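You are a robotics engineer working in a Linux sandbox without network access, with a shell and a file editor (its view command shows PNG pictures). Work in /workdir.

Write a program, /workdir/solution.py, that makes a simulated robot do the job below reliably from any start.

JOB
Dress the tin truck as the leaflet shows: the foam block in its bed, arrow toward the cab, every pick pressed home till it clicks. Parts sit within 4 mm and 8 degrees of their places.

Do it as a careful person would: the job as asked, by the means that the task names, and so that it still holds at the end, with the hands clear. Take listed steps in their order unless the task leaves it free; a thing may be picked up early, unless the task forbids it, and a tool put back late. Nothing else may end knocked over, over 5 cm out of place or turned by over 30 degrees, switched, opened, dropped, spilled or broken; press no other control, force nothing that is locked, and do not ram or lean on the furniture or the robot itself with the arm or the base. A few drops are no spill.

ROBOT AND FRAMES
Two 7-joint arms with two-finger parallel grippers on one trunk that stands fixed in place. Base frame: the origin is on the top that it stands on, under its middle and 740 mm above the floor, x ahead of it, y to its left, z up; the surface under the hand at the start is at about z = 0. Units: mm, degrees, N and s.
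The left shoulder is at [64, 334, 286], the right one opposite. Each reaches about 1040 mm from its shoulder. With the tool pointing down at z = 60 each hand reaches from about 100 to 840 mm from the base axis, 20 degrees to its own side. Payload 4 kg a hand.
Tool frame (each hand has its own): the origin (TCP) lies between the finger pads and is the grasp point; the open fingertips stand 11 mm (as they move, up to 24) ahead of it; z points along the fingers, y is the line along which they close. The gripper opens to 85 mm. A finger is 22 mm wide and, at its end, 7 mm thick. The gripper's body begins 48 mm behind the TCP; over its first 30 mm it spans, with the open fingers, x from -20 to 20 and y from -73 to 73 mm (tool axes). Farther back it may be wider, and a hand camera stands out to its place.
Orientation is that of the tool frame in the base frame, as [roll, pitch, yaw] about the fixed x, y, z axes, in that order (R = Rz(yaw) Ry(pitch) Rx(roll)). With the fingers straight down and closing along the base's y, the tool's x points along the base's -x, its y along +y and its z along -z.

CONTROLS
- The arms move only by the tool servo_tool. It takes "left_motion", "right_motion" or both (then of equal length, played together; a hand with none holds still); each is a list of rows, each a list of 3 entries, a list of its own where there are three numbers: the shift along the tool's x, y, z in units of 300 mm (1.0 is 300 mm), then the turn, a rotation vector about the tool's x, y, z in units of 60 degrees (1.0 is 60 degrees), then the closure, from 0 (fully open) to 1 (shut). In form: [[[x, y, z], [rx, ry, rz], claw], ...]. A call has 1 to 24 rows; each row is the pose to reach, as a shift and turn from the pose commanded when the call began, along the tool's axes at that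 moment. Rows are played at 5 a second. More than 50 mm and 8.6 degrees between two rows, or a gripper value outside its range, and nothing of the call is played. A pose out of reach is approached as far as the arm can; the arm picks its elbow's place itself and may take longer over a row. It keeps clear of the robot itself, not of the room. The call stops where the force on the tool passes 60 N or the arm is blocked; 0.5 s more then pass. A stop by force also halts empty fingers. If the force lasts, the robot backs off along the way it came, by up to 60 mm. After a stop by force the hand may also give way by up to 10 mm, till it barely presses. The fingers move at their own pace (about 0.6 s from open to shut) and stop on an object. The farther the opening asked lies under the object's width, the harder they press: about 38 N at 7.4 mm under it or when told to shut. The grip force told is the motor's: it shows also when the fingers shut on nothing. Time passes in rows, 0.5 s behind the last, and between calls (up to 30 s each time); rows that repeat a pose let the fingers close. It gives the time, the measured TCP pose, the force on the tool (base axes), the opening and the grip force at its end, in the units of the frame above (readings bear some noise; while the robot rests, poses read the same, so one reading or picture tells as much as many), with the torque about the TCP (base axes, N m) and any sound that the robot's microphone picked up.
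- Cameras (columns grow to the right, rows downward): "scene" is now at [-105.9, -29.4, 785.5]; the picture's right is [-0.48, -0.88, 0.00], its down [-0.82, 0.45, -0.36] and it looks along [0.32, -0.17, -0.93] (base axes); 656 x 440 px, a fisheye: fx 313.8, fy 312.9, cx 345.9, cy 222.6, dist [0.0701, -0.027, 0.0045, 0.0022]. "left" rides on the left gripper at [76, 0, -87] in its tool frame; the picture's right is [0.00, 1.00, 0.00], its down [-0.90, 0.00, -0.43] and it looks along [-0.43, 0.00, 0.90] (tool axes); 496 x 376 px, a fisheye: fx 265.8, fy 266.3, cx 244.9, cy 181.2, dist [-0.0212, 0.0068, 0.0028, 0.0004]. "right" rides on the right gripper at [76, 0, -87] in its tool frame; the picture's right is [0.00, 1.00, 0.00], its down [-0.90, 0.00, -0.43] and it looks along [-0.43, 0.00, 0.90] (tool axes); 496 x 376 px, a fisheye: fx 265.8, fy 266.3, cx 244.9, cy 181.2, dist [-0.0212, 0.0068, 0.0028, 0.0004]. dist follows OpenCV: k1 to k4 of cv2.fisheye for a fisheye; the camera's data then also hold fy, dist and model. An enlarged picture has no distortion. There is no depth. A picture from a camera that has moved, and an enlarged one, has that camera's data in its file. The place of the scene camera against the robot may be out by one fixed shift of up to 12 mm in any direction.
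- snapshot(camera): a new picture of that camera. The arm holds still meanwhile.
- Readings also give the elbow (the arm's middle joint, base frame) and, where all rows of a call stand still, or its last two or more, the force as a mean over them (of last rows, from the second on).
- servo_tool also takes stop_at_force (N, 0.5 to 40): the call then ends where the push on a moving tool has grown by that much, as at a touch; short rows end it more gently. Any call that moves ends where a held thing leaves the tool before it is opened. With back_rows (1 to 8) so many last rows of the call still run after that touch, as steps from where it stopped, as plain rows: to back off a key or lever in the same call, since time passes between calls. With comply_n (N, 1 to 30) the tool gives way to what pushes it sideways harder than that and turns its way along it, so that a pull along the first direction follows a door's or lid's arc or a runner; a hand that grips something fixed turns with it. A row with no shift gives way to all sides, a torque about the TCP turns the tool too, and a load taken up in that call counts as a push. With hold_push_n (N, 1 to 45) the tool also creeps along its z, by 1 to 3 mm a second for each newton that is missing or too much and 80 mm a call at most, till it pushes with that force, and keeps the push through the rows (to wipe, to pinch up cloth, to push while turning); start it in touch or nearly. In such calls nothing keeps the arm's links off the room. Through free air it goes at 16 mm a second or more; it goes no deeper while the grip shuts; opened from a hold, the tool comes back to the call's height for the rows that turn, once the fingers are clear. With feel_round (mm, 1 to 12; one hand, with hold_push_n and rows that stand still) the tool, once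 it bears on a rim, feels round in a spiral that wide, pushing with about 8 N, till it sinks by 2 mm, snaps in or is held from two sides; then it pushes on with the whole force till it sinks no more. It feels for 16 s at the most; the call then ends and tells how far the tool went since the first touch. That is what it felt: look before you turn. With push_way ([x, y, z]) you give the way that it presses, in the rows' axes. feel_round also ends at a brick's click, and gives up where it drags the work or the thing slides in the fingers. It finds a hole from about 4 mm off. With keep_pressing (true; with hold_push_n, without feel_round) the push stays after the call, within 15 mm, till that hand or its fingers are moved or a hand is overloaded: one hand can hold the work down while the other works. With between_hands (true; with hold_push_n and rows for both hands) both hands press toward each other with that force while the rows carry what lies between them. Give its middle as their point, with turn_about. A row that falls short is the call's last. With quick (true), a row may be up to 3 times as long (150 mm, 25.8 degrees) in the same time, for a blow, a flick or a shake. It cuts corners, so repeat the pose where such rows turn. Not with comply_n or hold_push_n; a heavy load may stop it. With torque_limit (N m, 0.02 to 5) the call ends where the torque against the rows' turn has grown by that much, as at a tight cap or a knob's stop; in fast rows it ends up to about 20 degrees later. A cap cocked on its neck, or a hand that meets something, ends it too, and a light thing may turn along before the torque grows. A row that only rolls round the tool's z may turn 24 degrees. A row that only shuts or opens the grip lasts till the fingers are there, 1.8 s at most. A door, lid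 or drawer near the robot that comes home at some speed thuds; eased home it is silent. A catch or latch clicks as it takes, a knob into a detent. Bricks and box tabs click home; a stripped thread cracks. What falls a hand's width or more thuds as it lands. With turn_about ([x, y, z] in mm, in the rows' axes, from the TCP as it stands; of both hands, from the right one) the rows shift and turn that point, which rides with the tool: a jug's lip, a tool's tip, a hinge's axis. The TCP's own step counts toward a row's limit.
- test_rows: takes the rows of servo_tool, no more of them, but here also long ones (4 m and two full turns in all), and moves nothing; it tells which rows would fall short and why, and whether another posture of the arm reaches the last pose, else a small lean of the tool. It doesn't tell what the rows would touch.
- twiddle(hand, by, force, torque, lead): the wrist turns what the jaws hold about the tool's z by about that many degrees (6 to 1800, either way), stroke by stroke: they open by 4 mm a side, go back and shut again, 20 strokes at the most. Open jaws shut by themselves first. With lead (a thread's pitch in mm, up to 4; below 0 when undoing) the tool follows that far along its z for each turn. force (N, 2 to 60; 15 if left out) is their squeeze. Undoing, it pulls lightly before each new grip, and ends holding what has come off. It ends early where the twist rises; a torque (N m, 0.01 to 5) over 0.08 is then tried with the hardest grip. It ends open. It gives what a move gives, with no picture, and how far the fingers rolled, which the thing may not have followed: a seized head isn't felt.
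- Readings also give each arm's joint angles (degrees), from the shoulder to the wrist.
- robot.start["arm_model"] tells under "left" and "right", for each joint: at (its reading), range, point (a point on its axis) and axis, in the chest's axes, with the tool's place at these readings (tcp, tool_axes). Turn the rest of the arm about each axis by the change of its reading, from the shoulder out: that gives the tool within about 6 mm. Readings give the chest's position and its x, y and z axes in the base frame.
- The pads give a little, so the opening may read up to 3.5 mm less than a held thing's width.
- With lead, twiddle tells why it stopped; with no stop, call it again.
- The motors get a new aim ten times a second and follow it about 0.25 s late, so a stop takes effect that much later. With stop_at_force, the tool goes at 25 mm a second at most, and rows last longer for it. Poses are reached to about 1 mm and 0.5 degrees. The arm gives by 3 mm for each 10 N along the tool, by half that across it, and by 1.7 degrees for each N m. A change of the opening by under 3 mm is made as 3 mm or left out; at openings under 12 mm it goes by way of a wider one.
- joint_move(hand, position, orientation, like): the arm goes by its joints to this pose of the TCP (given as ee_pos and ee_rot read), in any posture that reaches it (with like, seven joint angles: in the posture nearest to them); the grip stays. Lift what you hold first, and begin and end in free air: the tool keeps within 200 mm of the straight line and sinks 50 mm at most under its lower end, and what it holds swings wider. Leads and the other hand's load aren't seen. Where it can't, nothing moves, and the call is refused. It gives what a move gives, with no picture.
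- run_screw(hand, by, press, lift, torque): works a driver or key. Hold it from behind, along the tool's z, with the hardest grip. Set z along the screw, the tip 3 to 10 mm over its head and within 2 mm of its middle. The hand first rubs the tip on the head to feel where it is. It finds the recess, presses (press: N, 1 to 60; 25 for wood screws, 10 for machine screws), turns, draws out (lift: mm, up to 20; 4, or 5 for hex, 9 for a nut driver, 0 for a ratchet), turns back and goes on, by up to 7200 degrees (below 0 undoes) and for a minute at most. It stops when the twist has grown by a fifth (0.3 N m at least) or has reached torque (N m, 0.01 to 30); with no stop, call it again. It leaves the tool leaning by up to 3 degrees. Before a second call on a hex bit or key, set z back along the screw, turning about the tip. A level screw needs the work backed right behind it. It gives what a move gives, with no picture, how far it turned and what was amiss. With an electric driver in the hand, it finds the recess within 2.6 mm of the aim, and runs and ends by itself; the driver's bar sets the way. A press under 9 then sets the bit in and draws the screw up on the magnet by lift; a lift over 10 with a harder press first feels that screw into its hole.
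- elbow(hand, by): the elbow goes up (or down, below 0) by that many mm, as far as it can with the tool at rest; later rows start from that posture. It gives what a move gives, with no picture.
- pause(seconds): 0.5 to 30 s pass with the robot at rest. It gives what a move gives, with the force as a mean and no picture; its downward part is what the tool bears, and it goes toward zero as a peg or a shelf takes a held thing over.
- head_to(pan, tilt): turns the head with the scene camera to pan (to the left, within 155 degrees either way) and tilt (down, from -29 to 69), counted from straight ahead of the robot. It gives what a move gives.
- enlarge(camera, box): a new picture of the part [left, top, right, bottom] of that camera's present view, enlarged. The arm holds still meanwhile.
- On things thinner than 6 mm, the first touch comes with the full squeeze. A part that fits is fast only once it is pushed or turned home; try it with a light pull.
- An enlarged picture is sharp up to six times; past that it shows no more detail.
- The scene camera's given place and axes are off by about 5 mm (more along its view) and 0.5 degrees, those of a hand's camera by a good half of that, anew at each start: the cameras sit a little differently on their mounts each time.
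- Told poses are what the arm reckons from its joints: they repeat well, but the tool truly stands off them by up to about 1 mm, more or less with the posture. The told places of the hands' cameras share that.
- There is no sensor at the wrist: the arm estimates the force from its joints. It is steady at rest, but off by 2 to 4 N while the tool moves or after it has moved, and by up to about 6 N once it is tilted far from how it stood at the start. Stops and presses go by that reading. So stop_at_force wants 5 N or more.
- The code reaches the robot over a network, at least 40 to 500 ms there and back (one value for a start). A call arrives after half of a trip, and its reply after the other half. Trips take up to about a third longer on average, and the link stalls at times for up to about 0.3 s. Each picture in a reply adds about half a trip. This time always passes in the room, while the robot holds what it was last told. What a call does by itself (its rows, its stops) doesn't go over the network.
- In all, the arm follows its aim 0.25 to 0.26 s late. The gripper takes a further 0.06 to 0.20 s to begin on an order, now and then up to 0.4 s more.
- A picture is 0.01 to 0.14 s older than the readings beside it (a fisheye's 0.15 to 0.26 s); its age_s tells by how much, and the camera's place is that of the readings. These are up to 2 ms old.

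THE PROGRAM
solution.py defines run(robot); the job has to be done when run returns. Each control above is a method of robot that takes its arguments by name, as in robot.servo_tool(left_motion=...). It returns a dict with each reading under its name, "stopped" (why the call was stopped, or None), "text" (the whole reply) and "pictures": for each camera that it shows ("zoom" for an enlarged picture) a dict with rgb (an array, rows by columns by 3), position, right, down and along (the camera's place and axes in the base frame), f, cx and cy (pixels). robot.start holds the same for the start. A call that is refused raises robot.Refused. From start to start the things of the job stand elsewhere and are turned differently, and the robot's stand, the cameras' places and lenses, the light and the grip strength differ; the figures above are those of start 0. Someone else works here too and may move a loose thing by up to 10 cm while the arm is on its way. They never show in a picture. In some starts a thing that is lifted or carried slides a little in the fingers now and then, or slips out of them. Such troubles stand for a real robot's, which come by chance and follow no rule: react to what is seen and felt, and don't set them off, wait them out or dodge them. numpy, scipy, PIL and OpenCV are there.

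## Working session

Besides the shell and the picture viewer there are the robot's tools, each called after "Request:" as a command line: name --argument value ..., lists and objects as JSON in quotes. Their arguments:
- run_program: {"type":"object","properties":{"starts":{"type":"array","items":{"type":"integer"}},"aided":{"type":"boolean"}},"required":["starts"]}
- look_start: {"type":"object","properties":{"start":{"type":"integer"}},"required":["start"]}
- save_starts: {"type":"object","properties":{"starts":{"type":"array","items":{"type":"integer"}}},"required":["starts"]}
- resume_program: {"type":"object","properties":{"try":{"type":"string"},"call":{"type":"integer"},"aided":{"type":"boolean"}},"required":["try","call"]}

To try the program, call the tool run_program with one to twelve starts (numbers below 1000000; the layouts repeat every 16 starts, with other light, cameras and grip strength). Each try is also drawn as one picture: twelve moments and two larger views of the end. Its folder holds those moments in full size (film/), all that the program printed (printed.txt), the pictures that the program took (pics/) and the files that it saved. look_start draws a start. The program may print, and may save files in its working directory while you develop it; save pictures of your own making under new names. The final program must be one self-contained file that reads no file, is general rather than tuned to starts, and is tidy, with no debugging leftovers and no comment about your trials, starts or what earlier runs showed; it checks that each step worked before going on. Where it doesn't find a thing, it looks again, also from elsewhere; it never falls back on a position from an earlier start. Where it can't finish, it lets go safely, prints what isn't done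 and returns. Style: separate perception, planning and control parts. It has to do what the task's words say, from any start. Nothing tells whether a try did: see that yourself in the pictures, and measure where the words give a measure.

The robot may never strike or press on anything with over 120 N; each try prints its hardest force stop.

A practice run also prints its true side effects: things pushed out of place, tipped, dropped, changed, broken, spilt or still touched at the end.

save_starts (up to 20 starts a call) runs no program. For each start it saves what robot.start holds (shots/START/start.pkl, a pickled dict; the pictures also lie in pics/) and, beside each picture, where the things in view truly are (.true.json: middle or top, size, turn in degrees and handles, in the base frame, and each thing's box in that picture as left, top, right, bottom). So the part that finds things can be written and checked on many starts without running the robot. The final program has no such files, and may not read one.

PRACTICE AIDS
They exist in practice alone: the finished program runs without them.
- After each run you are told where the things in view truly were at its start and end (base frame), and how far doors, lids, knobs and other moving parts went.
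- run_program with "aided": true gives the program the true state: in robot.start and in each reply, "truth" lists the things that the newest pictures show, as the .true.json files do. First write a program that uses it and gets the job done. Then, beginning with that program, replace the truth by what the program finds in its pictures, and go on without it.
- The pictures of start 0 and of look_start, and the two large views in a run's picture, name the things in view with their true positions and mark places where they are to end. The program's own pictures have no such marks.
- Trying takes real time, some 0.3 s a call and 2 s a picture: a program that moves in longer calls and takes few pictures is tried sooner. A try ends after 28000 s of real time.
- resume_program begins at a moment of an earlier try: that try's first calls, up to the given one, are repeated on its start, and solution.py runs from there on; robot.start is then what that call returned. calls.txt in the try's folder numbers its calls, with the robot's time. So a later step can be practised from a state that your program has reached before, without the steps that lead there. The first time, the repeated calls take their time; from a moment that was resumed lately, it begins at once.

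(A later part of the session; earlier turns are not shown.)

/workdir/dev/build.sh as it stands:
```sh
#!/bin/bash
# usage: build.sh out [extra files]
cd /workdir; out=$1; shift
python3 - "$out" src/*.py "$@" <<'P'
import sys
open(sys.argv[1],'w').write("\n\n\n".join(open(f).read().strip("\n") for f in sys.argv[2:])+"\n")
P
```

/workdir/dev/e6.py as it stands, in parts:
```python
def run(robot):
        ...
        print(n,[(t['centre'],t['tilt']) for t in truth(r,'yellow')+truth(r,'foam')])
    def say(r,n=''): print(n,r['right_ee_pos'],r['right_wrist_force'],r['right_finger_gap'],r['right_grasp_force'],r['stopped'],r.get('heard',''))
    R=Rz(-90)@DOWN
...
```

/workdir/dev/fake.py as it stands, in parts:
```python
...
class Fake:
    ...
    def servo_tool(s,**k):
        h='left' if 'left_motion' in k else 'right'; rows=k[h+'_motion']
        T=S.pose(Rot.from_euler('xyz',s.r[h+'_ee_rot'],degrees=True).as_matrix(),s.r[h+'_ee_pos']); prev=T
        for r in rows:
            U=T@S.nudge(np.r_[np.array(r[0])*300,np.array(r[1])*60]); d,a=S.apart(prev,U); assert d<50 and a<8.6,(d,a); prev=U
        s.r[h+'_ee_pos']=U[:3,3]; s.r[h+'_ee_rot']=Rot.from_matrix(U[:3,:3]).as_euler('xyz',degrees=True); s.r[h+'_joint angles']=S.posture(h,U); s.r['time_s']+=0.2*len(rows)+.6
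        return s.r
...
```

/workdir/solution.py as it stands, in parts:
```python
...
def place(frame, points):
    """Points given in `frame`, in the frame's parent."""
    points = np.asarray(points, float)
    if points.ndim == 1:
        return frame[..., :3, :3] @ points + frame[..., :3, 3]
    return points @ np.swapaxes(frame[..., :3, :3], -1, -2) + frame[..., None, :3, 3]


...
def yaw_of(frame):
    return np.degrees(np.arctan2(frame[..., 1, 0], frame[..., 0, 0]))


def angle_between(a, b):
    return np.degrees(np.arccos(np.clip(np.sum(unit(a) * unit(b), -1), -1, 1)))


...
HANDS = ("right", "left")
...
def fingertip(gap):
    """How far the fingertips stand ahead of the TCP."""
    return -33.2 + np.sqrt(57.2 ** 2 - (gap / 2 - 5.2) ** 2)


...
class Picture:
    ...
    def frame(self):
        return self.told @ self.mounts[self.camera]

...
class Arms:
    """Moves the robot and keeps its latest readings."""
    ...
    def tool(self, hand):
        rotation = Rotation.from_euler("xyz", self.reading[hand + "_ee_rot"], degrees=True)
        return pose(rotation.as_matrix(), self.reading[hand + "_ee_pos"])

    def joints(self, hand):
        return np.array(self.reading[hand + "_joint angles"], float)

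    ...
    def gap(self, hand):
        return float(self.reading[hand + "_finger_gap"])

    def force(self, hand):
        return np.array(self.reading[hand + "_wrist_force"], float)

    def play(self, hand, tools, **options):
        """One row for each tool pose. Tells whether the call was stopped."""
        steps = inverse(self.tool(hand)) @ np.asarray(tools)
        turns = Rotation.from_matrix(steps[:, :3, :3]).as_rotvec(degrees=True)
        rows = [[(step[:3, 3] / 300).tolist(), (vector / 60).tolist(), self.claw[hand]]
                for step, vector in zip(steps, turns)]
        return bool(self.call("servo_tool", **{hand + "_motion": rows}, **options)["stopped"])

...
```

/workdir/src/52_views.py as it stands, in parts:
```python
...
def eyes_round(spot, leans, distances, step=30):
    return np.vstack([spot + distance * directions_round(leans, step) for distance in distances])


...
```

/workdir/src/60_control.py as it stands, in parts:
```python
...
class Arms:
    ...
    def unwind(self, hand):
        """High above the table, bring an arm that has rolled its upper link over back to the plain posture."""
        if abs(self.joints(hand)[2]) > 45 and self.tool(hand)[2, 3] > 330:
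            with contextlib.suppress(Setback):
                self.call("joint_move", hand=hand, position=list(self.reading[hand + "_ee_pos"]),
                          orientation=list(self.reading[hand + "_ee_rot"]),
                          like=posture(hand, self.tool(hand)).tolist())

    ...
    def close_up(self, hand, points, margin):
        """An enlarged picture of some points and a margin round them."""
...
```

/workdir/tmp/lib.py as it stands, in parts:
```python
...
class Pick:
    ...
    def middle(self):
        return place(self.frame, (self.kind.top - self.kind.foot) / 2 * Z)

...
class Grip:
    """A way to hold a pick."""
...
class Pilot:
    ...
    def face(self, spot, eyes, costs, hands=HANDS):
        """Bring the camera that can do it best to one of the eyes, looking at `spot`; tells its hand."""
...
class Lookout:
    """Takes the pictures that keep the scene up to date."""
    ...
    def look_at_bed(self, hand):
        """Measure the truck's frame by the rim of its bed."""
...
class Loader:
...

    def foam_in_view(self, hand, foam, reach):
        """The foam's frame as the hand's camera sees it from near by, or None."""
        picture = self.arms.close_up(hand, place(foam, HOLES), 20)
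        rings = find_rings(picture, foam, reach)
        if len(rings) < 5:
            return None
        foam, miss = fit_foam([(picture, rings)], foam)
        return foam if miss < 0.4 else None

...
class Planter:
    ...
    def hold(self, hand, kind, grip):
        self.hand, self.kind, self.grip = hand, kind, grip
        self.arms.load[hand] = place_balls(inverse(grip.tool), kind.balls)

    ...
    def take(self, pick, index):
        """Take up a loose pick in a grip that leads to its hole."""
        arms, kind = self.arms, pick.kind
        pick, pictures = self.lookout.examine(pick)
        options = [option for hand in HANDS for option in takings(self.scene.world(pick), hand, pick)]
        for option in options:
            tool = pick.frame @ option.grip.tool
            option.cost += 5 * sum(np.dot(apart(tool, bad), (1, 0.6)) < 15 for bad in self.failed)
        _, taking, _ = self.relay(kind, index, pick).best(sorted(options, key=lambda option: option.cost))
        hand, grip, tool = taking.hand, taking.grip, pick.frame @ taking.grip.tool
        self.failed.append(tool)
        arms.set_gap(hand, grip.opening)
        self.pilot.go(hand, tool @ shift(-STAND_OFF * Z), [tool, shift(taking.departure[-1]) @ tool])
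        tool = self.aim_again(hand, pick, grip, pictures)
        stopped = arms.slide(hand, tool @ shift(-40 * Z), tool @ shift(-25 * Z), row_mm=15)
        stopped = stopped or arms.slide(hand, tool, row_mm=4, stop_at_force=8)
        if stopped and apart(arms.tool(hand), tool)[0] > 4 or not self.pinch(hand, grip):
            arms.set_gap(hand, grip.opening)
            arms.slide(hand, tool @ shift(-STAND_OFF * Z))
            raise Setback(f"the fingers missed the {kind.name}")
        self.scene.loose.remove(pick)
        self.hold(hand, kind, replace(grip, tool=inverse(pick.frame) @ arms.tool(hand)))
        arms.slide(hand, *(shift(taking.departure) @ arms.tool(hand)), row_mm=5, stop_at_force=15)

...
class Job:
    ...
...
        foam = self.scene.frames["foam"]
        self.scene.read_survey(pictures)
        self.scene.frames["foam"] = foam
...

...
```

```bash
        if pick_score(pick.kind, [view]) < UNSEEN - 0.04 or np.linalg.norm(fit.head - pick.head) > 8:
            self.scene.loose.remove(pick)
            raise Lost(f"the {pick.kind.name} has been moved", pick.middle)
        between_fingers = place(grip.tool, (fingertip(grip.width) - grip.bite) * Z)
        correction = place(fit.frame, between_fingers) - place(pick.frame, between_fingers)
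        tool = pick.frame @ grip.tool
        balls = place_balls(tool, hand_balls(grip.width))
        correction[2] = max(correction[2], 0.6 - (balls[:, 2] - balls[:, 3]).min()) if grip.bite > 8 else 0
        pick.frame = fit.frame
        return shift(correction) @ tool

    def measure(self):
        """Measure the pick in the hand with both hands' cameras, from where they are."""
        hand, kind, guess = self.hand, self.kind, self.held()
        if not self.has(hand, self.grip):
            raise Lost(f"the {kind.name} has slipped out of the fingers", guess.middle)
        pictures = [self.lookout.pick_picture(side, guess) for side in (hand, OTHER[hand])]
        handle = self.arms.tool(hand) @ shift((fingertip(self.grip.width) - self.grip.bite) * Z)

        def fitted(frame):
            return fit_pick(kind, frame, pictures, self.scene.fixtures(), (0.2, 1.0), handle, (8, 2, 8, 15, 20, 15))

        fit = fitted(guess.frame)
        if fit.score < CLEAR:
            swings = handle @ turn(Y, np.arange(-60, 61, 4.0))[:, None] @ shift(grid([-8, 0, 8], [0], [-8, 0, 8]))
            frames = (swings @ inverse(handle) @ guess.frame).reshape(-1, 4, 4)
            fit = max(fit, fitted(frames[rough_scores(kind, frames, pictures).argmax()]), key=lambda fit: fit.score)
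        if fit.score < LIKELY:
            if kind.flat and self.grip.part == "head":
                raise Lost(f"the {kind.name} is not to be seen in the hand", guess.middle)
            raise Setback(f"the {kind.name} is hard to make out in the hand")
        self.hold(hand, kind, replace(self.grip, tool=inverse(fit.frame) @ self.arms.tool(hand)))
        return fit

    def hand_over(self, taker):
        """Pass the pick to the other hand, which takes it with the grip `taker`."""
        arms, hand, other = self.arms, self.hand, OTHER[self.hand]
        starts = {side: arms.plain_joints(side) for side in HANDS}
        frame = find_meeting(self.scene.world(), hand, self.kind, self.grip, taker, starts)
        if frame is None:
            raise NoWay("no place to pass the pick on")
        arms.set_gap(other, taker.opening)
        self.pilot.go(hand, frame @ self.grip.tool)
        arms.travel(self.pilot.world(other), other, frame @ taker.tool @ shift(-(STAND_OFF + 10) * Z))
        fit = self.measure()
        tool = fit.frame @ taker.tool
        if handover_room(self.grip, [taker])[0] < 1 or not reachable(self.scene.world(), other, tool[None], 2.0)[0][0]:
            raise Setback("the pick sits in the hand otherwise than planned")
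        stopped = arms.slide(other, tool @ shift(-45 * Z), tool @ shift(-25 * Z), row_mm=15)
        stopped = stopped or arms.slide(other, tool, row_mm=5, stop_at_force=8)
        if stopped or not self.pinch(other, taker):
            arms.set_gap(other, taker.opening)
            arms.slide(other, tool @ shift(-STAND_OFF * Z))
            raise Setback("the second hand missed the pick")
        kind, opening = self.kind, self.grip.release + 4
        self.drop_hold()
        self.hold(other, kind, replace(taker, tool=inverse(fit.frame) @ arms.tool(other)))
        arms.set_gap(hand, opening)
        arms.slide(hand, arms.tool(hand) @ shift(-(STAND_OFF + 10) * Z), row_mm=15)

    def insertion(self, index):
        way = best_insertion(self.scene.world(), self.hand, self.kind, self.grip, self.scene.hole(index),
                             self.arms.plain_joints(self.hand))
        if way is None:
            raise NoWay("the grip does not suit the hole")
        return way

    def show(self, index):
        """Hold the pick near its hole as it will go in, and measure both."""
        arms, hand, other, scene = self.arms, self.hand, OTHER[self.hand], self.scene
        frame = self.insertion(index).frame
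        goal, _ = self.pilot.choose(hand, *showing_poses(scene.world(), scene.table, self.kind, self.grip, frame), margin=12)
        if goal is None:
            raise NoWay("no room over the hole")
        self.pilot.go(hand, goal, [frame @ self.grip.tool])
        pick = self.held()
        shares = np.linspace(0, 1, 3)
        tools, links = arm_balls(hand, posture(hand, between(goal, frame @ self.grip.tool, shares)))
        needed = np.concatenate([links, place_balls(tools, arms.balls(hand))], 1).reshape(-1, 4)
        eyes = eyes_round(pick.middle, (40, 55, 68, 80), (220, 330), 20)
        stems = place(pick.frame, np.outer([-self.kind.foot, -self.kind.foot / 2, 0], Z))
        costs = (pick_view_costs(scene.world().plus(holder=arms.body(hand, loaded=False)), pick, eyes, [arms.eye(hand)])
                 + backdrop_costs(scene.world(), scene.table, self.kind, eyes, stems))
        view, _ = self.pilot.choose(other, looking_poses(pick.middle, eyes), costs[:, None],
                                    scene.world().plus(holder=needed), 40)
        if view is None:
            raise NoWay("no place from which to see the pick in the hand")
        arms.travel(self.pilot.world(other), other, view)
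        self.lookout.follow_foam(hand)
        self.measure()
        return scene.hole(index) @ inverse(scene.hole(index)) @ frame

    def insert(self, index):
        """Feel the stem into its hole; gives the insertion."""
        arms, hand, kind, way = self.arms, self.hand, self.kind, self.insertion(index)

        def tool(depth, aside=(0, 0)):
            return way.frame @ shift((*aside, kind.foot - depth)) @ self.grip.tool

        self.pilot.go(hand, tool(-50), [tool(kind.foot)])
        arms.slide(hand, tool(-12), row_mm=12)
        for aside in FEELING_OFFSETS:
            arms.slide(hand, tool(-4, aside), row_mm=4)
            if not arms.slide(hand, tool(9, aside), row_mm=0.8, stop_at_force=5):
                arms.slide(hand, tool(min(kind.foot - way.short, kind.foot - 7), aside), row_mm=2, stop_at_force=8)
                return way
            if not self.has(hand, self.grip):
                break
            arms.slide(hand, tool(-7, aside), row_mm=6)
        arms.slide(hand, tool(-50), row_mm=15)
        raise Setback(f"the {kind.name} missed its hole")

    def let_go(self):
        hand, release = self.hand, self.grip.release
        self.drop_hold()
        self.arms.set_gap(hand, release)
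        self.arms.slide(hand, self.arms.tool(hand) @ shift(-45 * Z), row_mm=12)

    def push_home(self, hand, home):
        """Push down to the tool pose `home` and beyond it, harder each time, until the pick clicks."""
        arms, rest = self.arms, self.arms.force(hand)
        for beyond in (2.5, 4.5, 6.5, 9, 12):
            stopped = arms.slide(hand, shift(-beyond * Z) @ home, row_mm=2, stop_at_force=25)
            if arms.has_heard("snap") or stopped or (arms.force(hand) - rest)[2] > 24:
                break
        return arms.has_heard("snap")

    def press(self, kind, index, short):
        """Press on the head of a round pick that stands in its hole."""
        tools, costs, gap = pressing_poses(kind, self.scene.hole(index))
        world, choices = self.scene.world(), []
        for hand in HANDS:
            goal, cost = best_pose(world, hand, self.arms.plain_joints(hand), tools, costs, hand_balls(gap), 3)
            choices.append((cost, hand, goal))
        _, hand, home = min(choices, key=lambda choice: choice[0])
        if home is None:
            raise NoWay(f"no room to press the {kind.name}")
        self.pilot.go(hand, shift(50 * Z) @ home, [home])
        self.arms.set_gap(hand, gap)
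        self.arms.slide(hand, shift((max(short, 8) + 4) * Z) @ home, row_mm=12)
        clicked = self.push_home(hand, home)
        self.arms.slide(hand, shift(50 * Z) @ home)
        return clicked

    def plant(self, index):
        """One go at a hole, from whatever state the last one left."""
        kind = LEAFLET[index][0]
        if self.hand is None:
            self.take(self.choose_pick(kind), index)
        for _ in range(4):
            _, _, following = self.relay(kind, index).best([Taking(self.hand, self.grip, None, 0.0)])
            if not following:
                break
            self.hand_over(following[0])
        self.show(index)
        self.arms.sounds.clear()
        way = self.insert(index)
        standing = Pick(kind, shift(max(way.short, 5) * Z) @ way.frame)
        clicked = kind.flat and self.push_home(self.hand, way.frame @ self.grip.tool)
        self.let_go()
        self.scene.loose.append(standing)
        if not (clicked or not kind.flat and self.press_standing(standing, index, way.short)):
            raise Setback(f"the {kind.name} did not click")
        self.scene.loose.remove(standing)
        self.scene.home[index] = kind

    def press_standing(self, standing, index, short):
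        self.scene.loose.remove(standing)
        try:
            return self.press(standing.kind, index, short)
        finally:
            self.scene.loose.append(standing)

    def choose_pick(self, kind):
        if not any(pick.kind is kind for pick in self.scene.loose):
            self.lookout.search([kind])
        picks = [pick for pick in self.scene.loose if pick.kind is kind]
        if not picks:
            raise Setback(f"no {kind.name} is to be found")
        return max(picks, key=lambda pick: pick.score)
E
cat > src/80_job.py <<'E'
# =============================================================================
# The job
# =============================================================================

def attempt(step, tries):
    """Do a step, again after each setback; tells whether it worked in the end."""
    for _ in range(tries):
        try:
            step()
            return True
        except Setback as setback:
            print("setback:", setback)
    return False


class Job:
    def __init__(self, robot):
        self.arms, self.scene = Arms(robot), Scene()
        self.pilot = Pilot(self.arms, self.scene)
        self.lookout = Lookout(self.arms, self.scene, self.pilot)
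        self.loader = Loader(self.arms, self.scene, self.pilot, self.lookout)
        self.planter = Planter(self.arms, self.scene, self.pilot, self.lookout)
        self.carrier = None

    def look_round(self):
        pictures = self.lookout.survey()
        self.carrier = self.lookout.calibrate(HANDS)
        self.scene.read_survey(pictures, refine=True)
        self.lookout.search(self.scene.missing(), pictures)

    def load_foam(self):
        self.lookout.look_at_bed(self.carrier)
        self.lookout.look_at_foam([self.carrier])
        if not self.loader.in_bed():
            self.loader.load(self.carrier)
            self.lookout.look_at_foam([self.carrier])
        if not self.loader.in_bed():
            raise Setback("the foam does not sit right in the bed")
        self.scene.loaded = True

    def plant(self, index):
        try:
            self.planter.plant(index)
        except Lost as loss:
            print("setback:", loss)
            if self.planter.hand is not None:
                self.planter.let_go()
            self.lookout.search([LEAFLET[index][0]], near=loss.spot)
            raise Setback("looked for it anew") from loss

    def do(self):
        if attempt(self.look_round, 2) and attempt(self.load_foam, 4):
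            attempt(lambda: self.lookout.calibrate([OTHER[self.carrier]]), 2)
            for index in range(len(LEAFLET)):
                attempt(functools.partial(self.plant, index), 6)
        for hand in HANDS:
            attempt(functools.partial(self.pilot.park, hand), 2)


def run(robot):
    Job(robot).do()
E
python3 - <<'E'
p='/workdir/src/00_head.py'; s=open(p).read()
s+='''

class Lost(Setback):
    """A pick is not where it was thought to be."""

    def __init__(self, message, spot):
        super().__init__(message)
        self.spot = spot
'''
open(p,'w').write(s)
p='/workdir/src/60_control.py'; s=open(p).read()
s=s.replace('''    def tool(self, hand):''','''    def has_heard(self, sound):
        return any(sound in heard for heard in self.sounds)

    def tool(self, hand):''')
open(p,'w').write(s)
p='/workdir/src/42_large.py'; s=open(p).read()
s=s.replace('''def locate_foam(picture, guess):''','''def locate_foam(picture, guess, holes):''')
s=s.replace("len(find_rings(picture, frame, 11)))","len(find_rings(picture, frame, 11, holes)))")
s=s.replace("rings = find_rings(picture, guess, reach)\n        if len(rings) < 6:","rings = find_rings(picture, guess, reach, holes)\n        if len(rings) < len(holes) / 2:")
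s=s.replace('''    close = [picture for picture in pictures if picture.lens is None]
    tries = [settle(rim_score(close, 5.0), frame @ upright(x, y, flip), 9, 4, 2)
             for flip in (0, 180) for x in (-16, 0, 16) for y in (-14, 0, 14)]
    return settle(rim_score(close, 3.5), max(tries, key=lambda item: item[1])[0], 3, 1.5, 3)[0]
''','''    close = [picture for picture in pictures if picture.lens is None]
    tries = [settle(rim_score(close, 5.0), frame @ upright(x, y, flip), 9, 4, 2)
             for flip in (0, 180) for x in (-16, 0, 16) for y in (-14, 0, 14)]
    return settle(rim_score(close, 3.5), max(tries, key=lambda item: item[1])[0], 3, 1.5, 3)[0]


def fit_truck(pictures, guess):
    """The truck's frame from near pictures of its bed, and how well the rim shows there."""
    to_bed = shift(BED_FLOOR * (1, 1, 0))
    bed, match = guess @ to_bed, 0.0
    for width, reach, swing in ((4.0, 9, 3), (2.5, 2, 1)):
        rim = rim_score(pictures, width)
        bed, match = settle(lambda beds: rim(beds @ inverse(to_bed)), bed, reach, swing, 3)
    return bed @ inverse(to_bed), match
''')
open(p,'w').write(s)
p='/workdir/src/80_job.py'; s=open(p).read()
s=s.replace("        self.scene.read_survey(pictures, refine=True)\n","        foam = self.scene.frames[\"foam\"]\n        self.scene.read_survey(pictures)\n        self.scene.frames[\"foam\"] = foam\n")
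open(p,'w').write(s)
E
dev/build.sh tmp/lib.py && python3 -c "
import sys; sys.path.insert(0,'tmp'); import lib" && wc -l tmp/lib.py
```

```text
2388 tmp/lib.py
```

```bash
cd /workdir && wc -l src/*.py && df -h /workdir | tail -1 && cat > dev/trace.py <<'E'
# ---- development tracer (not part of the final program)
import pickle as _pk, time as _tm, os as _os, resource as _rs, traceback as _tb, builtins as _bi
_L=open('log.txt','w',buffering=1); _G=dict(depth=0,pics=[],calls=0,truth=[],arms=None,job=None)
np.set_printoptions(precision=1,suppress=True,linewidth=200)
def _log(*a):
    A=_G['arms']; _bi.print('%6.1f #%d p%d'%(A.reading['time_s'] if A else 0,_G['calls'],len(_G['pics'])-1),' '*_G['depth']+' '.join(map(str,a)),file=_L)
def print(*a):
    _log('PRINT',*a); _bi.print('%.0f'%_G['arms'].reading['time_s'],*a)
def _err(p):
    tt=[t for t in _G['truth'] if p.kind.name in t['name'] and 'size' in t]
    if not tt: return ''
    L={CREAM:77,PINK:82}.get(p.kind,p.kind.top+p.kind.foot); mid=place(p.frame,(L/2-p.kind.foot)*Z)
    t=min(tt,key=lambda t:np.linalg.norm(t['centre']-mid))
    return ' err%s dt%.0f(t%d)'%(mid-t['centre'],angle_between(p.frame[:3,2],Z)-t['tilt'],t['tilt'])+(' dyaw%.0f'%((yaw_of(p.frame)-t['yaw']+90)%180-90) if p.kind.flat else '')
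def _fmt(v):
    if isinstance(v,Pick): return '<%s %s ax%s s%.2f sp%.1f%s>'%(v.kind.name,v.middle.round(),(v.frame[:3,2]*100).round().astype(int),v.score,v.spread,_err(v))
    if isinstance(v,Grip): return '<%s z%.0f lean%.0f bite%.1f op%d>'%(v.part,place(v.tool,(fingertip(v.width)-v.bite)*Z)[2],angle_between(-v.tool[:3,2],Z)*(1 if v.tool[2,0]<0 else -1),v.bite,v.opening)
    if isinstance(v,Taking): return '<%s %s c%.1f dep%s>'%(v.hand,_fmt(v.grip),v.cost,None if v.departure is None else v.departure[0].round())
    if isinstance(v,Insertion): return '<ins yaw%.0f short%d c%.1f>'%(yaw_of(v.frame),v.short,v.cost)
    if isinstance(v,Kind): return v.name
    if isinstance(v,np.ndarray) and v.shape==(4,4): return '[%s z%s x%s]'%(v[:3,3],(v[:3,2]*100).round().astype(int),(v[:3,0]*100).round().astype(int))
    if isinstance(v,(list,tuple)): return '('+','.join(filter(None,map(_fmt,v[:13])))+')'
    if isinstance(v,(str,int,bool,np.bool_)) or v is None: return str(v)
    if isinstance(v,float): return '%.2f'%v
    if isinstance(v,np.ndarray) and v.size<5: return str(v)
    return ''
def _wrap(owner,name,enter=True):
    f=getattr(owner,name) if owner else globals()[name]
    def g(*a,**k):
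        if enter: _log(name,*filter(None,map(_fmt,a)))
        _G['depth']+=1; t=_tm.process_time()
        try: r=f(*a,**k)
        except Setback as e: _G['depth']-=1; _log('!!',name,e); raise
        _G['depth']-=1
        if r is not None: _log('=',name,_fmt(r),'cpu%.0f'%(_tm.process_time()-t) if _tm.process_time()-t>3 else '')
        return r
    setattr(owner,name,g) if owner else globals().__setitem__(name,g)
_call=Arms.call
def _c(self,control,**k):
    _G['arms']=self; r=_call(self,control,**k); _G['calls']+=1
    for t in r.get('truth',[]):
        if 'size' in t: _G['truth']=[u for u in _G['truth'] if not(u['name']==t['name'] and (u['call']<_G['calls'] and (np.linalg.norm(np.subtract(u['centre'],t['centre']))<60 or _G['calls']-u['call']>0)))]+[dict(t,call=_G['calls'])]
    h='left' if 'left_motion' in k or k.get('hand')=='left' else 'right'
    if control in('elbow','joint_move'): _log(control,h,r[h+'_joint angles'])
    if control=='servo_tool' and (r['stopped'] or r.get('heard') or 'stop_at_force' in k or len(k[h+'_motion'])==2 and not np.any(np.abs(k[h+'_motion'][0][0])>1e-6)):
        _log('  .',h[0],np.array(r[h+'_ee_pos']),'F',np.array(r[h+'_wrist_force']),'gap',r[h+'_finger_gap'],r[h+'_grasp_force'],(r['stopped'] or '')[:150],r.get('heard') or '')
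    return r
Arms.call=_c
_pic=Arms.picture
def _p(self,hand,box=None):
    p=_pic(self,hand,box); p.index=len(_G['pics'])
    _G['pics'].append(dict(hand=hand,told=p.told,focal=p.focal,middle=p.middle,lens=p.lens,balls=p.robot_balls.astype('f4'),mount=p.camera.mount,grey=p.camera.grey,call=_G['calls'],truth=list(_G['truth']),tools={h:self.tool(h) for h in HANDS}))
    return p
Arms.picture=_p
def _pack(p): return (SEARCH_ORDER.index(p.kind),p.frame,p.score,p.spread)
def _state(job):
    s=job.scene; P=job.planter
    return dict(table=s.table,frames=dict(s.frames),loose=[_pack(p) for p in s.loose],home=list(s.home),loaded=s.loaded,call=_G['calls'],pic=len(_G['pics']),claw=dict(job.arms.claw),
        cams={h:(c.mount,c.grey) for h,c in job.arms.cameras.items()},carrier=job.carrier,joints={h:job.arms.joints(h) for h in HANDS},held=None if P.hand is None else (P.hand,SEARCH_ORDER.index(P.kind),vars(P.grip)))
_ST=[]
def _save(): _pk.dump(dict(pics=_G['pics'],states=_ST),open('t.pkl','wb'))
def _mark(owner,name):
    f=getattr(owner,name)
    def g(*a,**k):
        _ST.append(dict(_state(_G['job']),at=name)); _save(); return f(*a,**k)
    setattr(owner,name,g)
def _truthline(*names):
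    _log('truth',[(t['name'][:9],t['centre'],t['yaw'],t['tilt']) for t in _G['truth'] if any(n in t['name'] for n in names)])
_ff=Lookout.follow_foam
def _f(self,hand):
    a=self.scene.frames['foam']; r=_ff(self,hand); b=self.scene.frames['foam']; _log('follow_foam',r,b[:3,3]-a[:3,3],'%.1f'%(yaw_of(b)-yaw_of(a)),b[:3,3]); _truthline('foam'); return r
Lookout.follow_foam=_f
for _o,_ns in ((Job,'look_round load_foam plant'),(Lookout,'survey calibrate look_at_bed look_at_foam search examine look_aslant'),(Loader,'take lower measure_grip'),(Planter,'take aim_again measure hand_over show insert push_home press'),(Pilot,'park')):
    for _n in _ns.split(): _wrap(_o,_n)
for _o,_n in ((Relay,'best'),(Scene,'find'),(None,'calibrate'),(None,'fit_truck'),(Loader,'foam_in_view')): _wrap(_o,_n,False)
for _o,_n in ((Job,'plant'),(Job,'load_foam'),(Planter,'measure'),(Planter,'aim_again'),(Lookout,'examine'),(Planter,'insert'),(Relay,'best')): _mark(_o,_n)
def _restore(job,S):
    s=job.scene; s.table,s.frames,s.loaded=S['table'],S['frames'],S['loaded']; s.loose=[Pick(SEARCH_ORDER[k],*r) for k,*r in S['loose']]; s.home={i:LEAFLET[i][0] for i in S['home']}
    job.carrier=S['carrier']; job.arms.claw=dict(S['claw'])
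    for h,(m,g) in S['cams'].items(): job.arms.cameras[h].mount,job.arms.cameras[h].grey=m,g
    if S['held']: job.planter.hold(S['held'][0],SEARCH_ORDER[S['held'][1]],Grip(**S['held'][2]))
def _script(job): job.do()
def run(robot):
    job=_G['job']=Job(robot); _G['arms']=job.arms
    try: _script(job)
    except Exception: _log(_tb.format_exc()); _bi.print(_tb.format_exc()[-900:])
    _ST.append(dict(_state(job),at='end')); _save()
    _bi.print('home',len(job.scene.home),'t %.0f cpu %.0f mem %d pics %d'%(job.arms.reading['time_s'],_tm.process_time(),_rs.getrusage(0).ru_maxrss/1e3,len(_G['pics'])))
E
cat > dev/x1.py <<'E'
def _script(job):
    job.look_round(); _truthline('truck','rack','foam'); _log(_fmt(list(job.scene.frames.values()))); 
    for p in job.scene.loose: _log(_fmt(p))
    job.lookout.look_at_bed('right'); T=job.scene.frames['truck']
    for x,y,z,d in ((-131,0,124,(0,0,1)),(-131,0,124,(-.4,0,1)),(-130,80,60,(0,1,1)),(-130,-80,60,(0,-1,1)),(0,-80,60,(0,-1,.5)),(0,80,60,(0,1,.5)),(-217,0,60,(-1,0,.5)),(0,0,100,(0,0,1)),(0,-92,40,(0,0,1))):
        s=place(T,(x,y,z)); eyes=eyes_round(s,(0,15,22,35,45,55,65),(260,330,420),15)
        h=job.pilot.face(s,eyes,0.3*angle_between(eyes-s,T[:3,:3]@d),['right']); job.arms.close_up(h,s,130); _log('truckview')
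    attempt(job.load_foam,2); _truthline('truck','foam'); _log(_fmt(job.scene.frames['foam']),_fmt(job.loader.bed()))
E
dev/build.sh solution.py dev/trace.py dev/x1.py; python3 -m pyflakes solution.py 2>/dev/null | head; python3 -c "import py_compile; py_compile.compile('solution.py')"
```

```text
    31 src/00_head.py
    93 src/10_geometry.py
    91 src/20_robot.py
   152 src/30_things.py
   157 src/40_picture.py
   244 src/42_large.py
   239 src/44_picks.py
    69 src/46_scene.py
   153 src/50_world.py
    95 src/52_views.py
   259 src/54_grips.py
   134 src/60_control.py
    48 src/62_moves.py
   175 src/70_looking.py
   105 src/72_foam.py
   248 src/74_planting.py
    63 src/80_job.py
  2356 total
/dev/vda        252G  2.0G   80G   3% /
```

Request:
run_program --starts '[32,46]' --aided true

```text
start 32: the program ran to its end; ended at 140 s after 58 calls; force stops 0; side effects: none; picture: runs/014_start32/film.png
truly, at the start (base frame, mm): bare tin truck middle [345.0, -143.0, 124.0], turned 90.0 degrees; floral foam block middle [522.0, -605.0, 56.0], turned 48.0 degrees; orange blossom pick middle [290.0, -412.0, 23.0], turned 167.0 degrees; orange blossom pick middle [502.0, 217.0, 23.0], turned -72.0 degrees; purple blossom pick middle [542.0, -373.0, 23.0], turned -157.0 degrees; purple blossom pick middle [594.0, -12.0, 23.0], turned 119.0 degrees; yellow blossom pick middle [467.0, -428.0, 23.0], turned -90.0 degrees; short red leaf pick middle [392.0, -406.0, 6.0], turned -165.0 degrees; short red leaf pick middle [438.0, 98.0, 6.0], turned 136.0 degrees; tall green leaf pick middle [192.0, -519.0, 6.0], turned -160.0 degrees; tall green leaf pick middle [611.0, -435.0, 6.0], turned -166.0 degrees; pink pumpkin pick middle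 [208.0, -698.0, 27.0], turned -115.0 degrees; cream pumpkin pick middle [591.0, 67.0, 26.0], turned -93.0 degrees; black sign pick middle [266.0, -591.0, 69.0], turned 98.0 degrees; bare truck rear wheels middle [345.0, -285.0, 40.0], turned to -0.0 degrees (shut 0.0, open 360.0); bare truck front wheels middle [345.0, -10.0, 40.0], turned to -0.0 degrees (shut 0.0, open 360.0)
truly, at the end (base frame, mm): bare tin truck middle [345.0, -143.0, 124.0], turned 90.0 degrees; floral foam block middle [522.0, -605.0, 56.0], turned 48.0 degrees; orange blossom pick middle [290.0, -412.0, 23.0], turned 167.0 degrees; orange blossom pick middle [502.0, 217.0, 23.0], turned -72.0 degrees; purple blossom pick middle [542.0, -373.0, 23.0], turned -157.0 degrees; purple blossom pick middle [594.0, -12.0, 23.0], turned 119.0 degrees; yellow blossom pick middle [467.0, -428.0, 23.0], turned -90.0 degrees; short red leaf pick middle [438.0, 98.0, 6.0], turned 136.0 degrees; tall green leaf pick middle [192.0, -519.0, 6.0], turned -160.0 degrees; tall green leaf pick middle [611.0, -435.0, 6.0], turned -166.0 degrees; pink pumpkin pick middle [208.0, -698.0, 27.0], turned -115.0 degrees; cream pumpkin pick middle [591.0, 67.0, 26.0], turned -93.0 degrees; black sign pick middle [266.0, -591.0, 69.0], turned 98.0 degrees; bare truck rear wheels middle [345.0, -285.0, 40.0], turned to -0.0 degrees (shut 0.0, open 360.0); bare truck front wheels middle [345.0, -10.0, 40.0], turned to -0.0 degrees (shut 0.0, open 360.0)
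truly, parts that move: bare truck rear wheels turns from 0 (shut) to 360 (open) degrees: -0 at the start, -0 to -0 on the way, -0 at the end; bare truck front wheels turns from 0 (shut) to 360 (open) degrees: -0 at the start, -0 to -0 on the way, -0 at the end
Traceback (most recent call last):
  File "solution.py", line 2475, in run
    try: _script(job)
         ~~~~~~~^^^^^
  File "solution.py", line 2487, in _script
    h=job.pilot.face(s,eyes,0.3*angle_between(eyes-s,T[:3,:3]@d),['right']); job.arms.close_up(h,s,130); _log('truckview')
  File "solution.py", line 1785, in face
    self.go(hand, goal)
    ~~~~~~~^^^^^^^^^^^^
  File "solution.py", line 1777, in go
    self.arms.travel(self.world(hand), hand, goal, **options)
    ~~~~~~~~~~~~~~~~^^^^^^^^^^^^^^^^^^^^^^^^^^^^^^^^^^^^^^^^^
  File "solution.py", line 1699, in travel
    way = plan_route(world, hand, self.plain_joints(hand), posture(hand, goal), self.balls(hand))
  File "solution.py", line 1245, in plan_route
    raise NoWay(f"no free way for the {hand} arm")
<run_path>.NoWay: no free way for the right arm

home 0 t 139 cpu 34 mem 529 pics 30

start 46: the program ran to its end; ended at 245 s after 77 calls; force stops 0; side effects: none; picture: runs/014_start46/film.png
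truly, at the start (base frame, mm): bare tin truck middle [345.0, -142.0, 124.0], turned 90.0 degrees; floral foam block middle [518.0, -527.0, 56.0], turned -139.0 degrees; orange blossom pick middle [553.0, -363.0, 23.0], turned -8.0 degrees; orange blossom pick middle [515.0, 184.0, 23.0], turned 140.0 degrees; purple blossom pick middle [261.0, -701.0, 23.0], turned -95.0 degrees; purple blossom pick middle [594.0, -161.0, 23.0], turned 4.0 degrees; yellow blossom pick middle [587.0, -6.0, 23.0], turned -78.0 degrees; short red leaf pick middle [461.0, -82.0, 6.0], turned -176.0 degrees; tall green leaf pick middle [297.0, -475.0, 99.0], turned 14.0 degrees; tall green leaf pick middle [217.0, -639.0, 6.0], turned -11.0 degrees; pink pumpkin pick middle [360.0, -696.0, 27.0], turned 3.0 degrees; cream pumpkin pick middle [589.0, -275.0, 26.0], turned 112.0 degrees; black sign pick middle [297.0, -550.0, 69.0], turned 90.0 degrees; bare truck rear wheels middle [345.0, -285.0, 40.0], turned to -0.0 degrees (shut 0.0, open 360.0); bare truck front wheels middle [345.0, -10.0, 40.0], turned to -0.0 degrees (shut 0.0, open 360.0); long pick rack middle [510.0, -100.0, 17.0], turned 90.0 degrees
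truly, at the end (base frame, mm): bare tin truck middle [345.0, -142.0, 124.0], turned 90.0 degrees; floral foam block middle [518.0, -527.0, 56.0], turned -139.0 degrees; orange blossom pick middle [553.0, -363.0, 23.0], turned -8.0 degrees; orange blossom pick middle [515.0, 184.0, 23.0], turned 140.0 degrees; purple blossom pick middle [261.0, -701.0, 23.0], turned -95.0 degrees; purple blossom pick middle [594.0, -161.0, 23.0], turned 4.0 degrees; yellow blossom pick middle [587.0, -6.0, 23.0], turned -78.0 degrees; short red leaf pick middle [315.0, -332.0, 6.0], turned 107.0 degrees; short red leaf pick middle [461.0, -82.0, 6.0], turned -176.0 degrees; tall green leaf pick middle [297.0, -475.0, 99.0], turned 14.0 degrees; tall green leaf pick middle [217.0, -639.0, 6.0], turned -11.0 degrees; pink pumpkin pick middle [360.0, -696.0, 27.0], turned 3.0 degrees; cream pumpkin pick middle [589.0, -275.0, 26.0], turned 112.0 degrees; black sign pick middle [297.0, -550.0, 69.0], turned 90.0 degrees; bare truck rear wheels middle [345.0, -285.0, 40.0], turned to -0.0 degrees (shut 0.0, open 360.0); long pick rack middle [510.0, -100.0, 17.0], turned 90.0 degrees
truly, parts that move: bare truck rear wheels turns from 0 (shut) to 360 (open) degrees: -0 at the start, -0 to -0 on the way, -0 at the end; bare truck front wheels turns from 0 (shut) to 360 (open) degrees: -0 at the start, -0 to -0 on the way, -0 at the end
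Traceback (most recent call last):
  File "solution.py", line 2475, in run
    try: _script(job)
         ~~~~~~~^^^^^
  File "solution.py", line 2487, in _script
    h=job.pilot.face(s,eyes,0.3*angle_between(eyes-s,T[:3,:3]@d),['right']); job.arms.close_up(h,s,130); _log('truckview')
  File "solution.py", line 1785, in face
    self.go(hand, goal)
    ~~~~~~~^^^^^^^^^^^^
  File "solution.py", line 1777, in go
    self.arms.travel(self.world(hand), hand, goal, **options)
    ~~~~~~~~~~~~~~~~^^^^^^^^^^^^^^^^^^^^^^^^^^^^^^^^^^^^^^^^^
  File "solution.py", line 1699, in travel
    way = plan_route(world, hand, self.plain_joints(hand), posture(hand, goal), self.balls(hand))
  File "solution.py", line 1245, in plan_route
    raise NoWay(f"no free way for the {hand} arm")
<run_path>.NoWay: no free way for the right arm

home 0 t 245 cpu 129 mem 670 pics 37
```

```bash
cd /workdir && cat > dev/lg.sh <<'E'
#!/bin/bash
# lg.sh START [from-regex] [n] : newest log of that start
f=$(ls -d /workdir/runs/*_start$1 | tail -1)/log.txt
if [ -z "$2" ]; then cat $f; else awk -v re="$2" -v n=${3:-60} '!s&&$0~re{s=1} s&&n-->0' $f; fi | cut -c1-${W:-230}
E
chmod +x dev/lg.sh; dev/lg.sh 32 | grep -v '^  \|^Trace' | cut -c1-400 | head -50; dev/lg.sh 46 | grep -v '^   *[A-Za-z~]\|^Trace' | head -60
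```

```text
 103.5 #44 p24   = look_aslant  
 103.5 #44 p24   = find (<sign [ 273. -588.   66.] ax[-12  -2  99] s0.53 sp2.4 err[ 7.2  3.  -3.4] dt7(t0) dyaw0>) cpu3
 103.5 #44 p24 truth [('bare tin ', [345.0, -143.0, 124.0], 90.0, 0), ('floral fo', [522.0, -605.0, 56.0], 48.0, 0), ('truck lea', [46.0, -640.0, 133.0], 90.0, 0), ('square pi', [303.0, -586.0, 17.0], 98.0, 0)]
 103.5 #44 p24 ([[ 345.1 -142.6    0. ] z[  0   0 100] x[  0 100   0]],[[ 520.9 -603.8    0.4] z[  0   0 100] x[67 74  0]],[[ 142.2 -639.2    0. ] z[  0   0 100] x[100   1   0]],[[507.8 -96.9   0. ] z[  0   0 100] x[  0 100   0]],
 103.5 #44 p24 <purple blossom [ 546. -369.   22.] ax[91 41 -5] s0.75 sp5.3 err[ 3.8  3.9 -1.3] dt3(t90)>
 103.5 #44 p24 <pink pumpkin [ 213. -699.   32.] ax[-82  55  16] s0.74 sp3.7 err[-0.8  2.3  6. ] dt-3(t84)>
 103.5 #44 p24 <green leaf [ 610. -434.    6.] ax[-25  97  -2] s0.73 sp4.0 err[-0.9  1.3  0.3] dt0(t91) dyaw2>
 103.5 #44 p24 <green leaf [ 191. -517.    5.] ax[-34  94  -2] s0.70 sp2.9 err[-0.7  1.7 -0.9] dt0(t91) dyaw-1>
 103.5 #44 p24 <purple blossom [593. -10.  16.] ax[ 49 -87   4] s0.69 sp6.4 err[-1.2  1.7 -6.9] dt-2(t90)>
 103.5 #44 p24 <yellow blossom [ 467. -426.   23.] ax[  0 100  -5] s0.69 sp5.0 err[-0.1  2.2  0.2] dt3(t90)>
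 103.5 #44 p24 <orange blossom [ 291. -412.   24.] ax[ 97 -23  -2] s0.67 sp3.7 err[0.6 0.1 1.4] dt1(t90)>
 103.5 #44 p24 <red leaf [437. 102.   7.] ax[70 71 -5] s0.66 sp4.8 err[-1.2  4.1  1.2] dt1(t92) dyaw-1>
 103.5 #44 p24 <red leaf [ 391. -404.    4.] ax[-27  96  -3] s0.64 sp4.4 err[-0.7  2.2 -1.7] dt-0(t92) dyaw-0>
 103.5 #44 p24 <cream pumpkin [587.  76.  27.] ax[-11 -99   0] s0.60 sp5.1 err[-5.2  1.7  0.7] dt-6(t96)>
 103.5 #44 p24 <orange blossom [497. 224.  22.] ax[-30  95  -4] s0.53 sp5.2 err[-5.4  6.8 -0.8] dt2(t90)>
 103.5 #44 p24 <sign [ 273. -588.   66.] ax[-12  -2  99] s0.53 sp2.4 err[ 7.2  3.  -3.4] dt7(t0) dyaw0>
 103.5 #44 p24 look_at_bed right
 118.8 #49 p26  = fit_truck ([[ 343.  -143.4    0. ] z[  0   0 100] x[ -1 100   0]],0.12) 
 121.3 #51 p27 truckview
 124.1 #53 p28 truckview
 136.4 #56 p28 elbow right [-17.9, -3.4, -152.9, 122.4, 17.9, 93.4, 110.5]
 136.4 #57 p29 truckview
 136.4 #57 p29 park left
 139.4 #58 p29 Traceback (most recent call last):
<run_path>.NoWay: no free way for the right arm

   0.0 #0 p-1 look_round
   0.0 #0 p-1  survey
  22.1 #13 p5   elbow right [59.4, -12.7, 146.3, 76.4, -3.8, 89.6, 72.8]
  29.9 #16 p7   joint_move right [-89.9, 11.7, 2.8, 75.4, -11.5, 90.6, 77.3]
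  48.0 #33 p17   elbow right [-6.8, -13.2, -34.7, 97.5, -18.4, 97.0, 106.4]
  48.0 #35 p19  = survey () cpu8
  48.0 #35 p19  calibrate (right,left)
  48.0 #35 p19   look_at_foam (right,left)
  58.7 #37 p20   = look_at_foam (right) 
  67.7 #41 p21   elbow right [12.9, 51.8, 24.6, 61.9, 11.2, 93.2, -28.7]
  72.5 #44 p23   = calibrate ([[ 519.4 -525.1    0.4] z[  0   0 100] x[-75 -66   0]],0.15) 
  72.5 #44 p23  = calibrate right 
  72.5 #44 p23  search (orange blossom,orange blossom,purple blossom,purple blossom,yellow blossom,cream pumpkin,pink pumpkin,red leaf,red leaf,green leaf,green leaf,sign) ()
  72.5 #44 p23   = find (<red leaf [459. -79.   7.] ax[ -7 100  -1] s0.79 sp4.7 err[143.9 253.    0.6] dt-2(t92) dyaw77>,<pink pumpkin [ 360. -688.   28.] ax[ -7 -99   8] s0.77 sp3.4 err[-0.2  1.1  1.2] dt1(t84)>,<purple blossom [
  72.5 #44 p23   look_aslant [ 334.2 -548.4   90. ] [-1. -0.  0.]
  97.5 #46 p24   = look_aslant  
  97.5 #46 p24   = find (<sign [ 301. -550.   73.] ax[-13  -1  99] s0.40 sp2.9 err[3.6 0.2 3.9] dt7(t0) dyaw0>) cpu12
  97.5 #46 p24   look_aslant [ 334.2 -548.4   90. ] [0.7 0.7 0. ]
 116.4 #49 p24    elbow right [27.3, 38.4, 17.7, 88.6, 24.4, 91.2, -83.3]
 116.4 #50 p25   = look_aslant  
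 116.4 #50 p25   = find (<sign [ 303. -548.   68.] ax[-12  -1  99] s0.46 sp2.1 err[ 5.6  1.6 -0.8] dt7(t0) dyaw0>,<green leaf [ 298. -473.   94.] ax[ -1   0 100] s0.39 sp3.0 err[ 1.1  2.3 -5.2] dt1(t0) dyaw-3>) cpu12
 116.4 #50 p25   look_aslant [ 344.1 -358.1   20. ] [-0. -1.  0.]
 132.0 #52 p26   = look_aslant  
 132.0 #52 p26   = find (<green leaf [ 298. -473.   96.] ax[  0  -1 100] s0.50 sp2.7 err[ 0.6  2.1 -3.1] dt1(t0) dyaw-3>,<sign [ 303. -548.   68.] ax[-12  -1  99] s0.46 sp2.1 err[ 5.6  1.6 -0.8] dt7(t0) dyaw0>) cpu12
 132.0 #52 p26   look_aslant [344.2  75.9  20. ] [0. 1. 0.]
 152.2 #55 p27   = look_aslant  
 152.2 #55 p27   = find (<sign [ 303. -548.   68.] ax[-12  -1  99] s0.46 sp2.1 err[ 5.6  1.6 -0.8] dt7(t0) dyaw0>) cpu8
 152.2 #55 p27   look_aslant [ 508.3 -207.7   80. ] [-0.7 -0.7  0. ]
 162.1 #57 p28   = look_aslant  
 162.1 #57 p28   = find (<sign [ 303. -548.   68.] ax[-12  -1  99] s0.46 sp2.1 err[ 5.6  1.6 -0.8] dt7(t0) dyaw0>) cpu7
 162.1 #57 p28   look_aslant [508.   12.3  80. ] [-0.7  0.7  0. ]
 171.0 #59 p29   = look_aslant  
 171.0 #59 p29   = find (<sign [ 303. -548.   68.] ax[-12  -1  99] s0.46 sp2.1 err[ 5.6  1.6 -0.8] dt7(t0) dyaw0>) cpu8
 171.0 #59 p29   look_aslant [ 434.1 -251.1   20. ] [ 1. -0.  0.]
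 184.6 #62 p30   = look_aslant  
 184.6 #62 p30   = find (<sign [ 303. -548.   68.] ax[-12  -1  99] s0.46 sp2.1 err[ 5.6  1.6 -0.8] dt7(t0) dyaw0>) cpu8
 184.6 #62 p30   look_aslant [434.2 -31.1  20. ] [ 1. -0.  0.]
 195.5 #64 p31   = look_aslant  
 195.5 #64 p31   = find (<sign [ 303. -548.   68.] ax[-12  -1  99] s0.46 sp2.1 err[ 5.6  1.6 -0.8] dt7(t0) dyaw0>) cpu9
 195.5 #64 p31   look_aslant [ 254.1 -251.    20. ] [-1.  0.  0.]
 195.5 #64 p31    park left
 206.8 #65 p31   !! look_aslant no free way for the right arm
 206.8 #65 p31   = find (<sign [ 303. -548.   68.] ax[-12  -1  99] s0.46 sp2.1 err[ 5.6  1.6 -0.8] dt7(t0) dyaw0>) cpu9
 206.8 #65 p31   look_aslant [254.2 -31.   20. ] [-1.  0.  0.]
 223.2 #68 p32   = look_aslant  
 223.2 #68 p32   = find (<sign [ 303. -548.   68.] ax[-12  -1  99] s0.46 sp2.1 err[ 5.6  1.6 -0.8] dt7(t0) dyaw0>) cpu8
 223.2 #68 p32 truth [('truck lea', [47.0, -657.0, 133.0], 92.0, 0), ('square pi', [335.0, -550.0, 17.0], 90.0, 0), ('bare tin ', [345.0, -142.0, 124.0], 90.0, 0), ('floral fo', [518.0, -527.0, 56.0], -139.0, 0), ('long pick', [51
 223.2 #68 p32 ([[ 344.2 -141.1    0. ] z[  0   0 100] x[  0 100   0]],[[ 519.4 -525.1    0.4] z[  0   0 100] x[-75 -66   0]],[[ 143.8 -652.7    0. ] z[  0   0 100] x[100   4   0]],[[508.2 -97.7   0. ] z[  0   0 100] x[  0 100   0
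 223.2 #68 p32 <red leaf [459. -79.   7.] ax[ -7 100  -1] s0.79 sp4.7 err[-2.1  3.   0.6] dt-2(t92) dyaw0>
 223.2 #68 p32 <pink pumpkin [ 360. -688.   28.] ax[ -7 -99   8] s0.77 sp3.4 err[-0.2  1.1  1.2] dt1(t84)>
 223.2 #68 p32 <purple blossom [ 261. -697.   22.] ax[ 9 99 -7] s0.75 sp3.6 err[ 0.1  4.1 -1.4] dt4(t90)>
 223.2 #68 p32 <purple blossom [ 589. -160.   22.] ax[-99  -7 -11] s0.73 sp5.2 err[-4.8  1.2 -0.7] dt6(t90)>
 223.2 #68 p32 <yellow blossom [585.  -3.  19.] ax[-24  95  20] s0.68 sp5.4 err[-1.6  3.5 -3.6] dt-12(t90)>
 223.2 #68 p32 <cream pumpkin [ 589. -276.   28.] ax[-35  88 -32] s0.64 sp5.1 err[-2.4  5.   0.2] dt12(t96)>
 223.2 #68 p32 <green leaf [ 217. -638.    2.] ax[-19 -98  -3] s0.63 sp4.5 err[ 0.   1.1 -4.3] dt0(t91) dyaw-1>
 223.2 #68 p32 <orange blossom [ 548. -360.   25.] ax[-99  15  -5] s0.62 sp4.5 err[-4.6  2.9  2.4] dt3(t90)>
 223.2 #68 p32 <orange blossom [518. 183.  21.] ax[ 77 -64 -11] s0.61 sp5.5 err[ 3.  -0.8 -2.3] dt6(t90)>
 223.2 #68 p32 <green leaf [ 298. -473.   96.] ax[  0  -1 100] s0.50 sp2.7 err[ 0.6  2.1 -3.1] dt1(t0) dyaw-3>
 223.2 #68 p32 <sign [ 303. -548.   68.] ax[-12  -1  99] s0.46 sp2.1 err[ 5.6  1.6 -0.8] dt7(t0) dyaw0>
 223.2 #68 p32 look_at_bed right
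```

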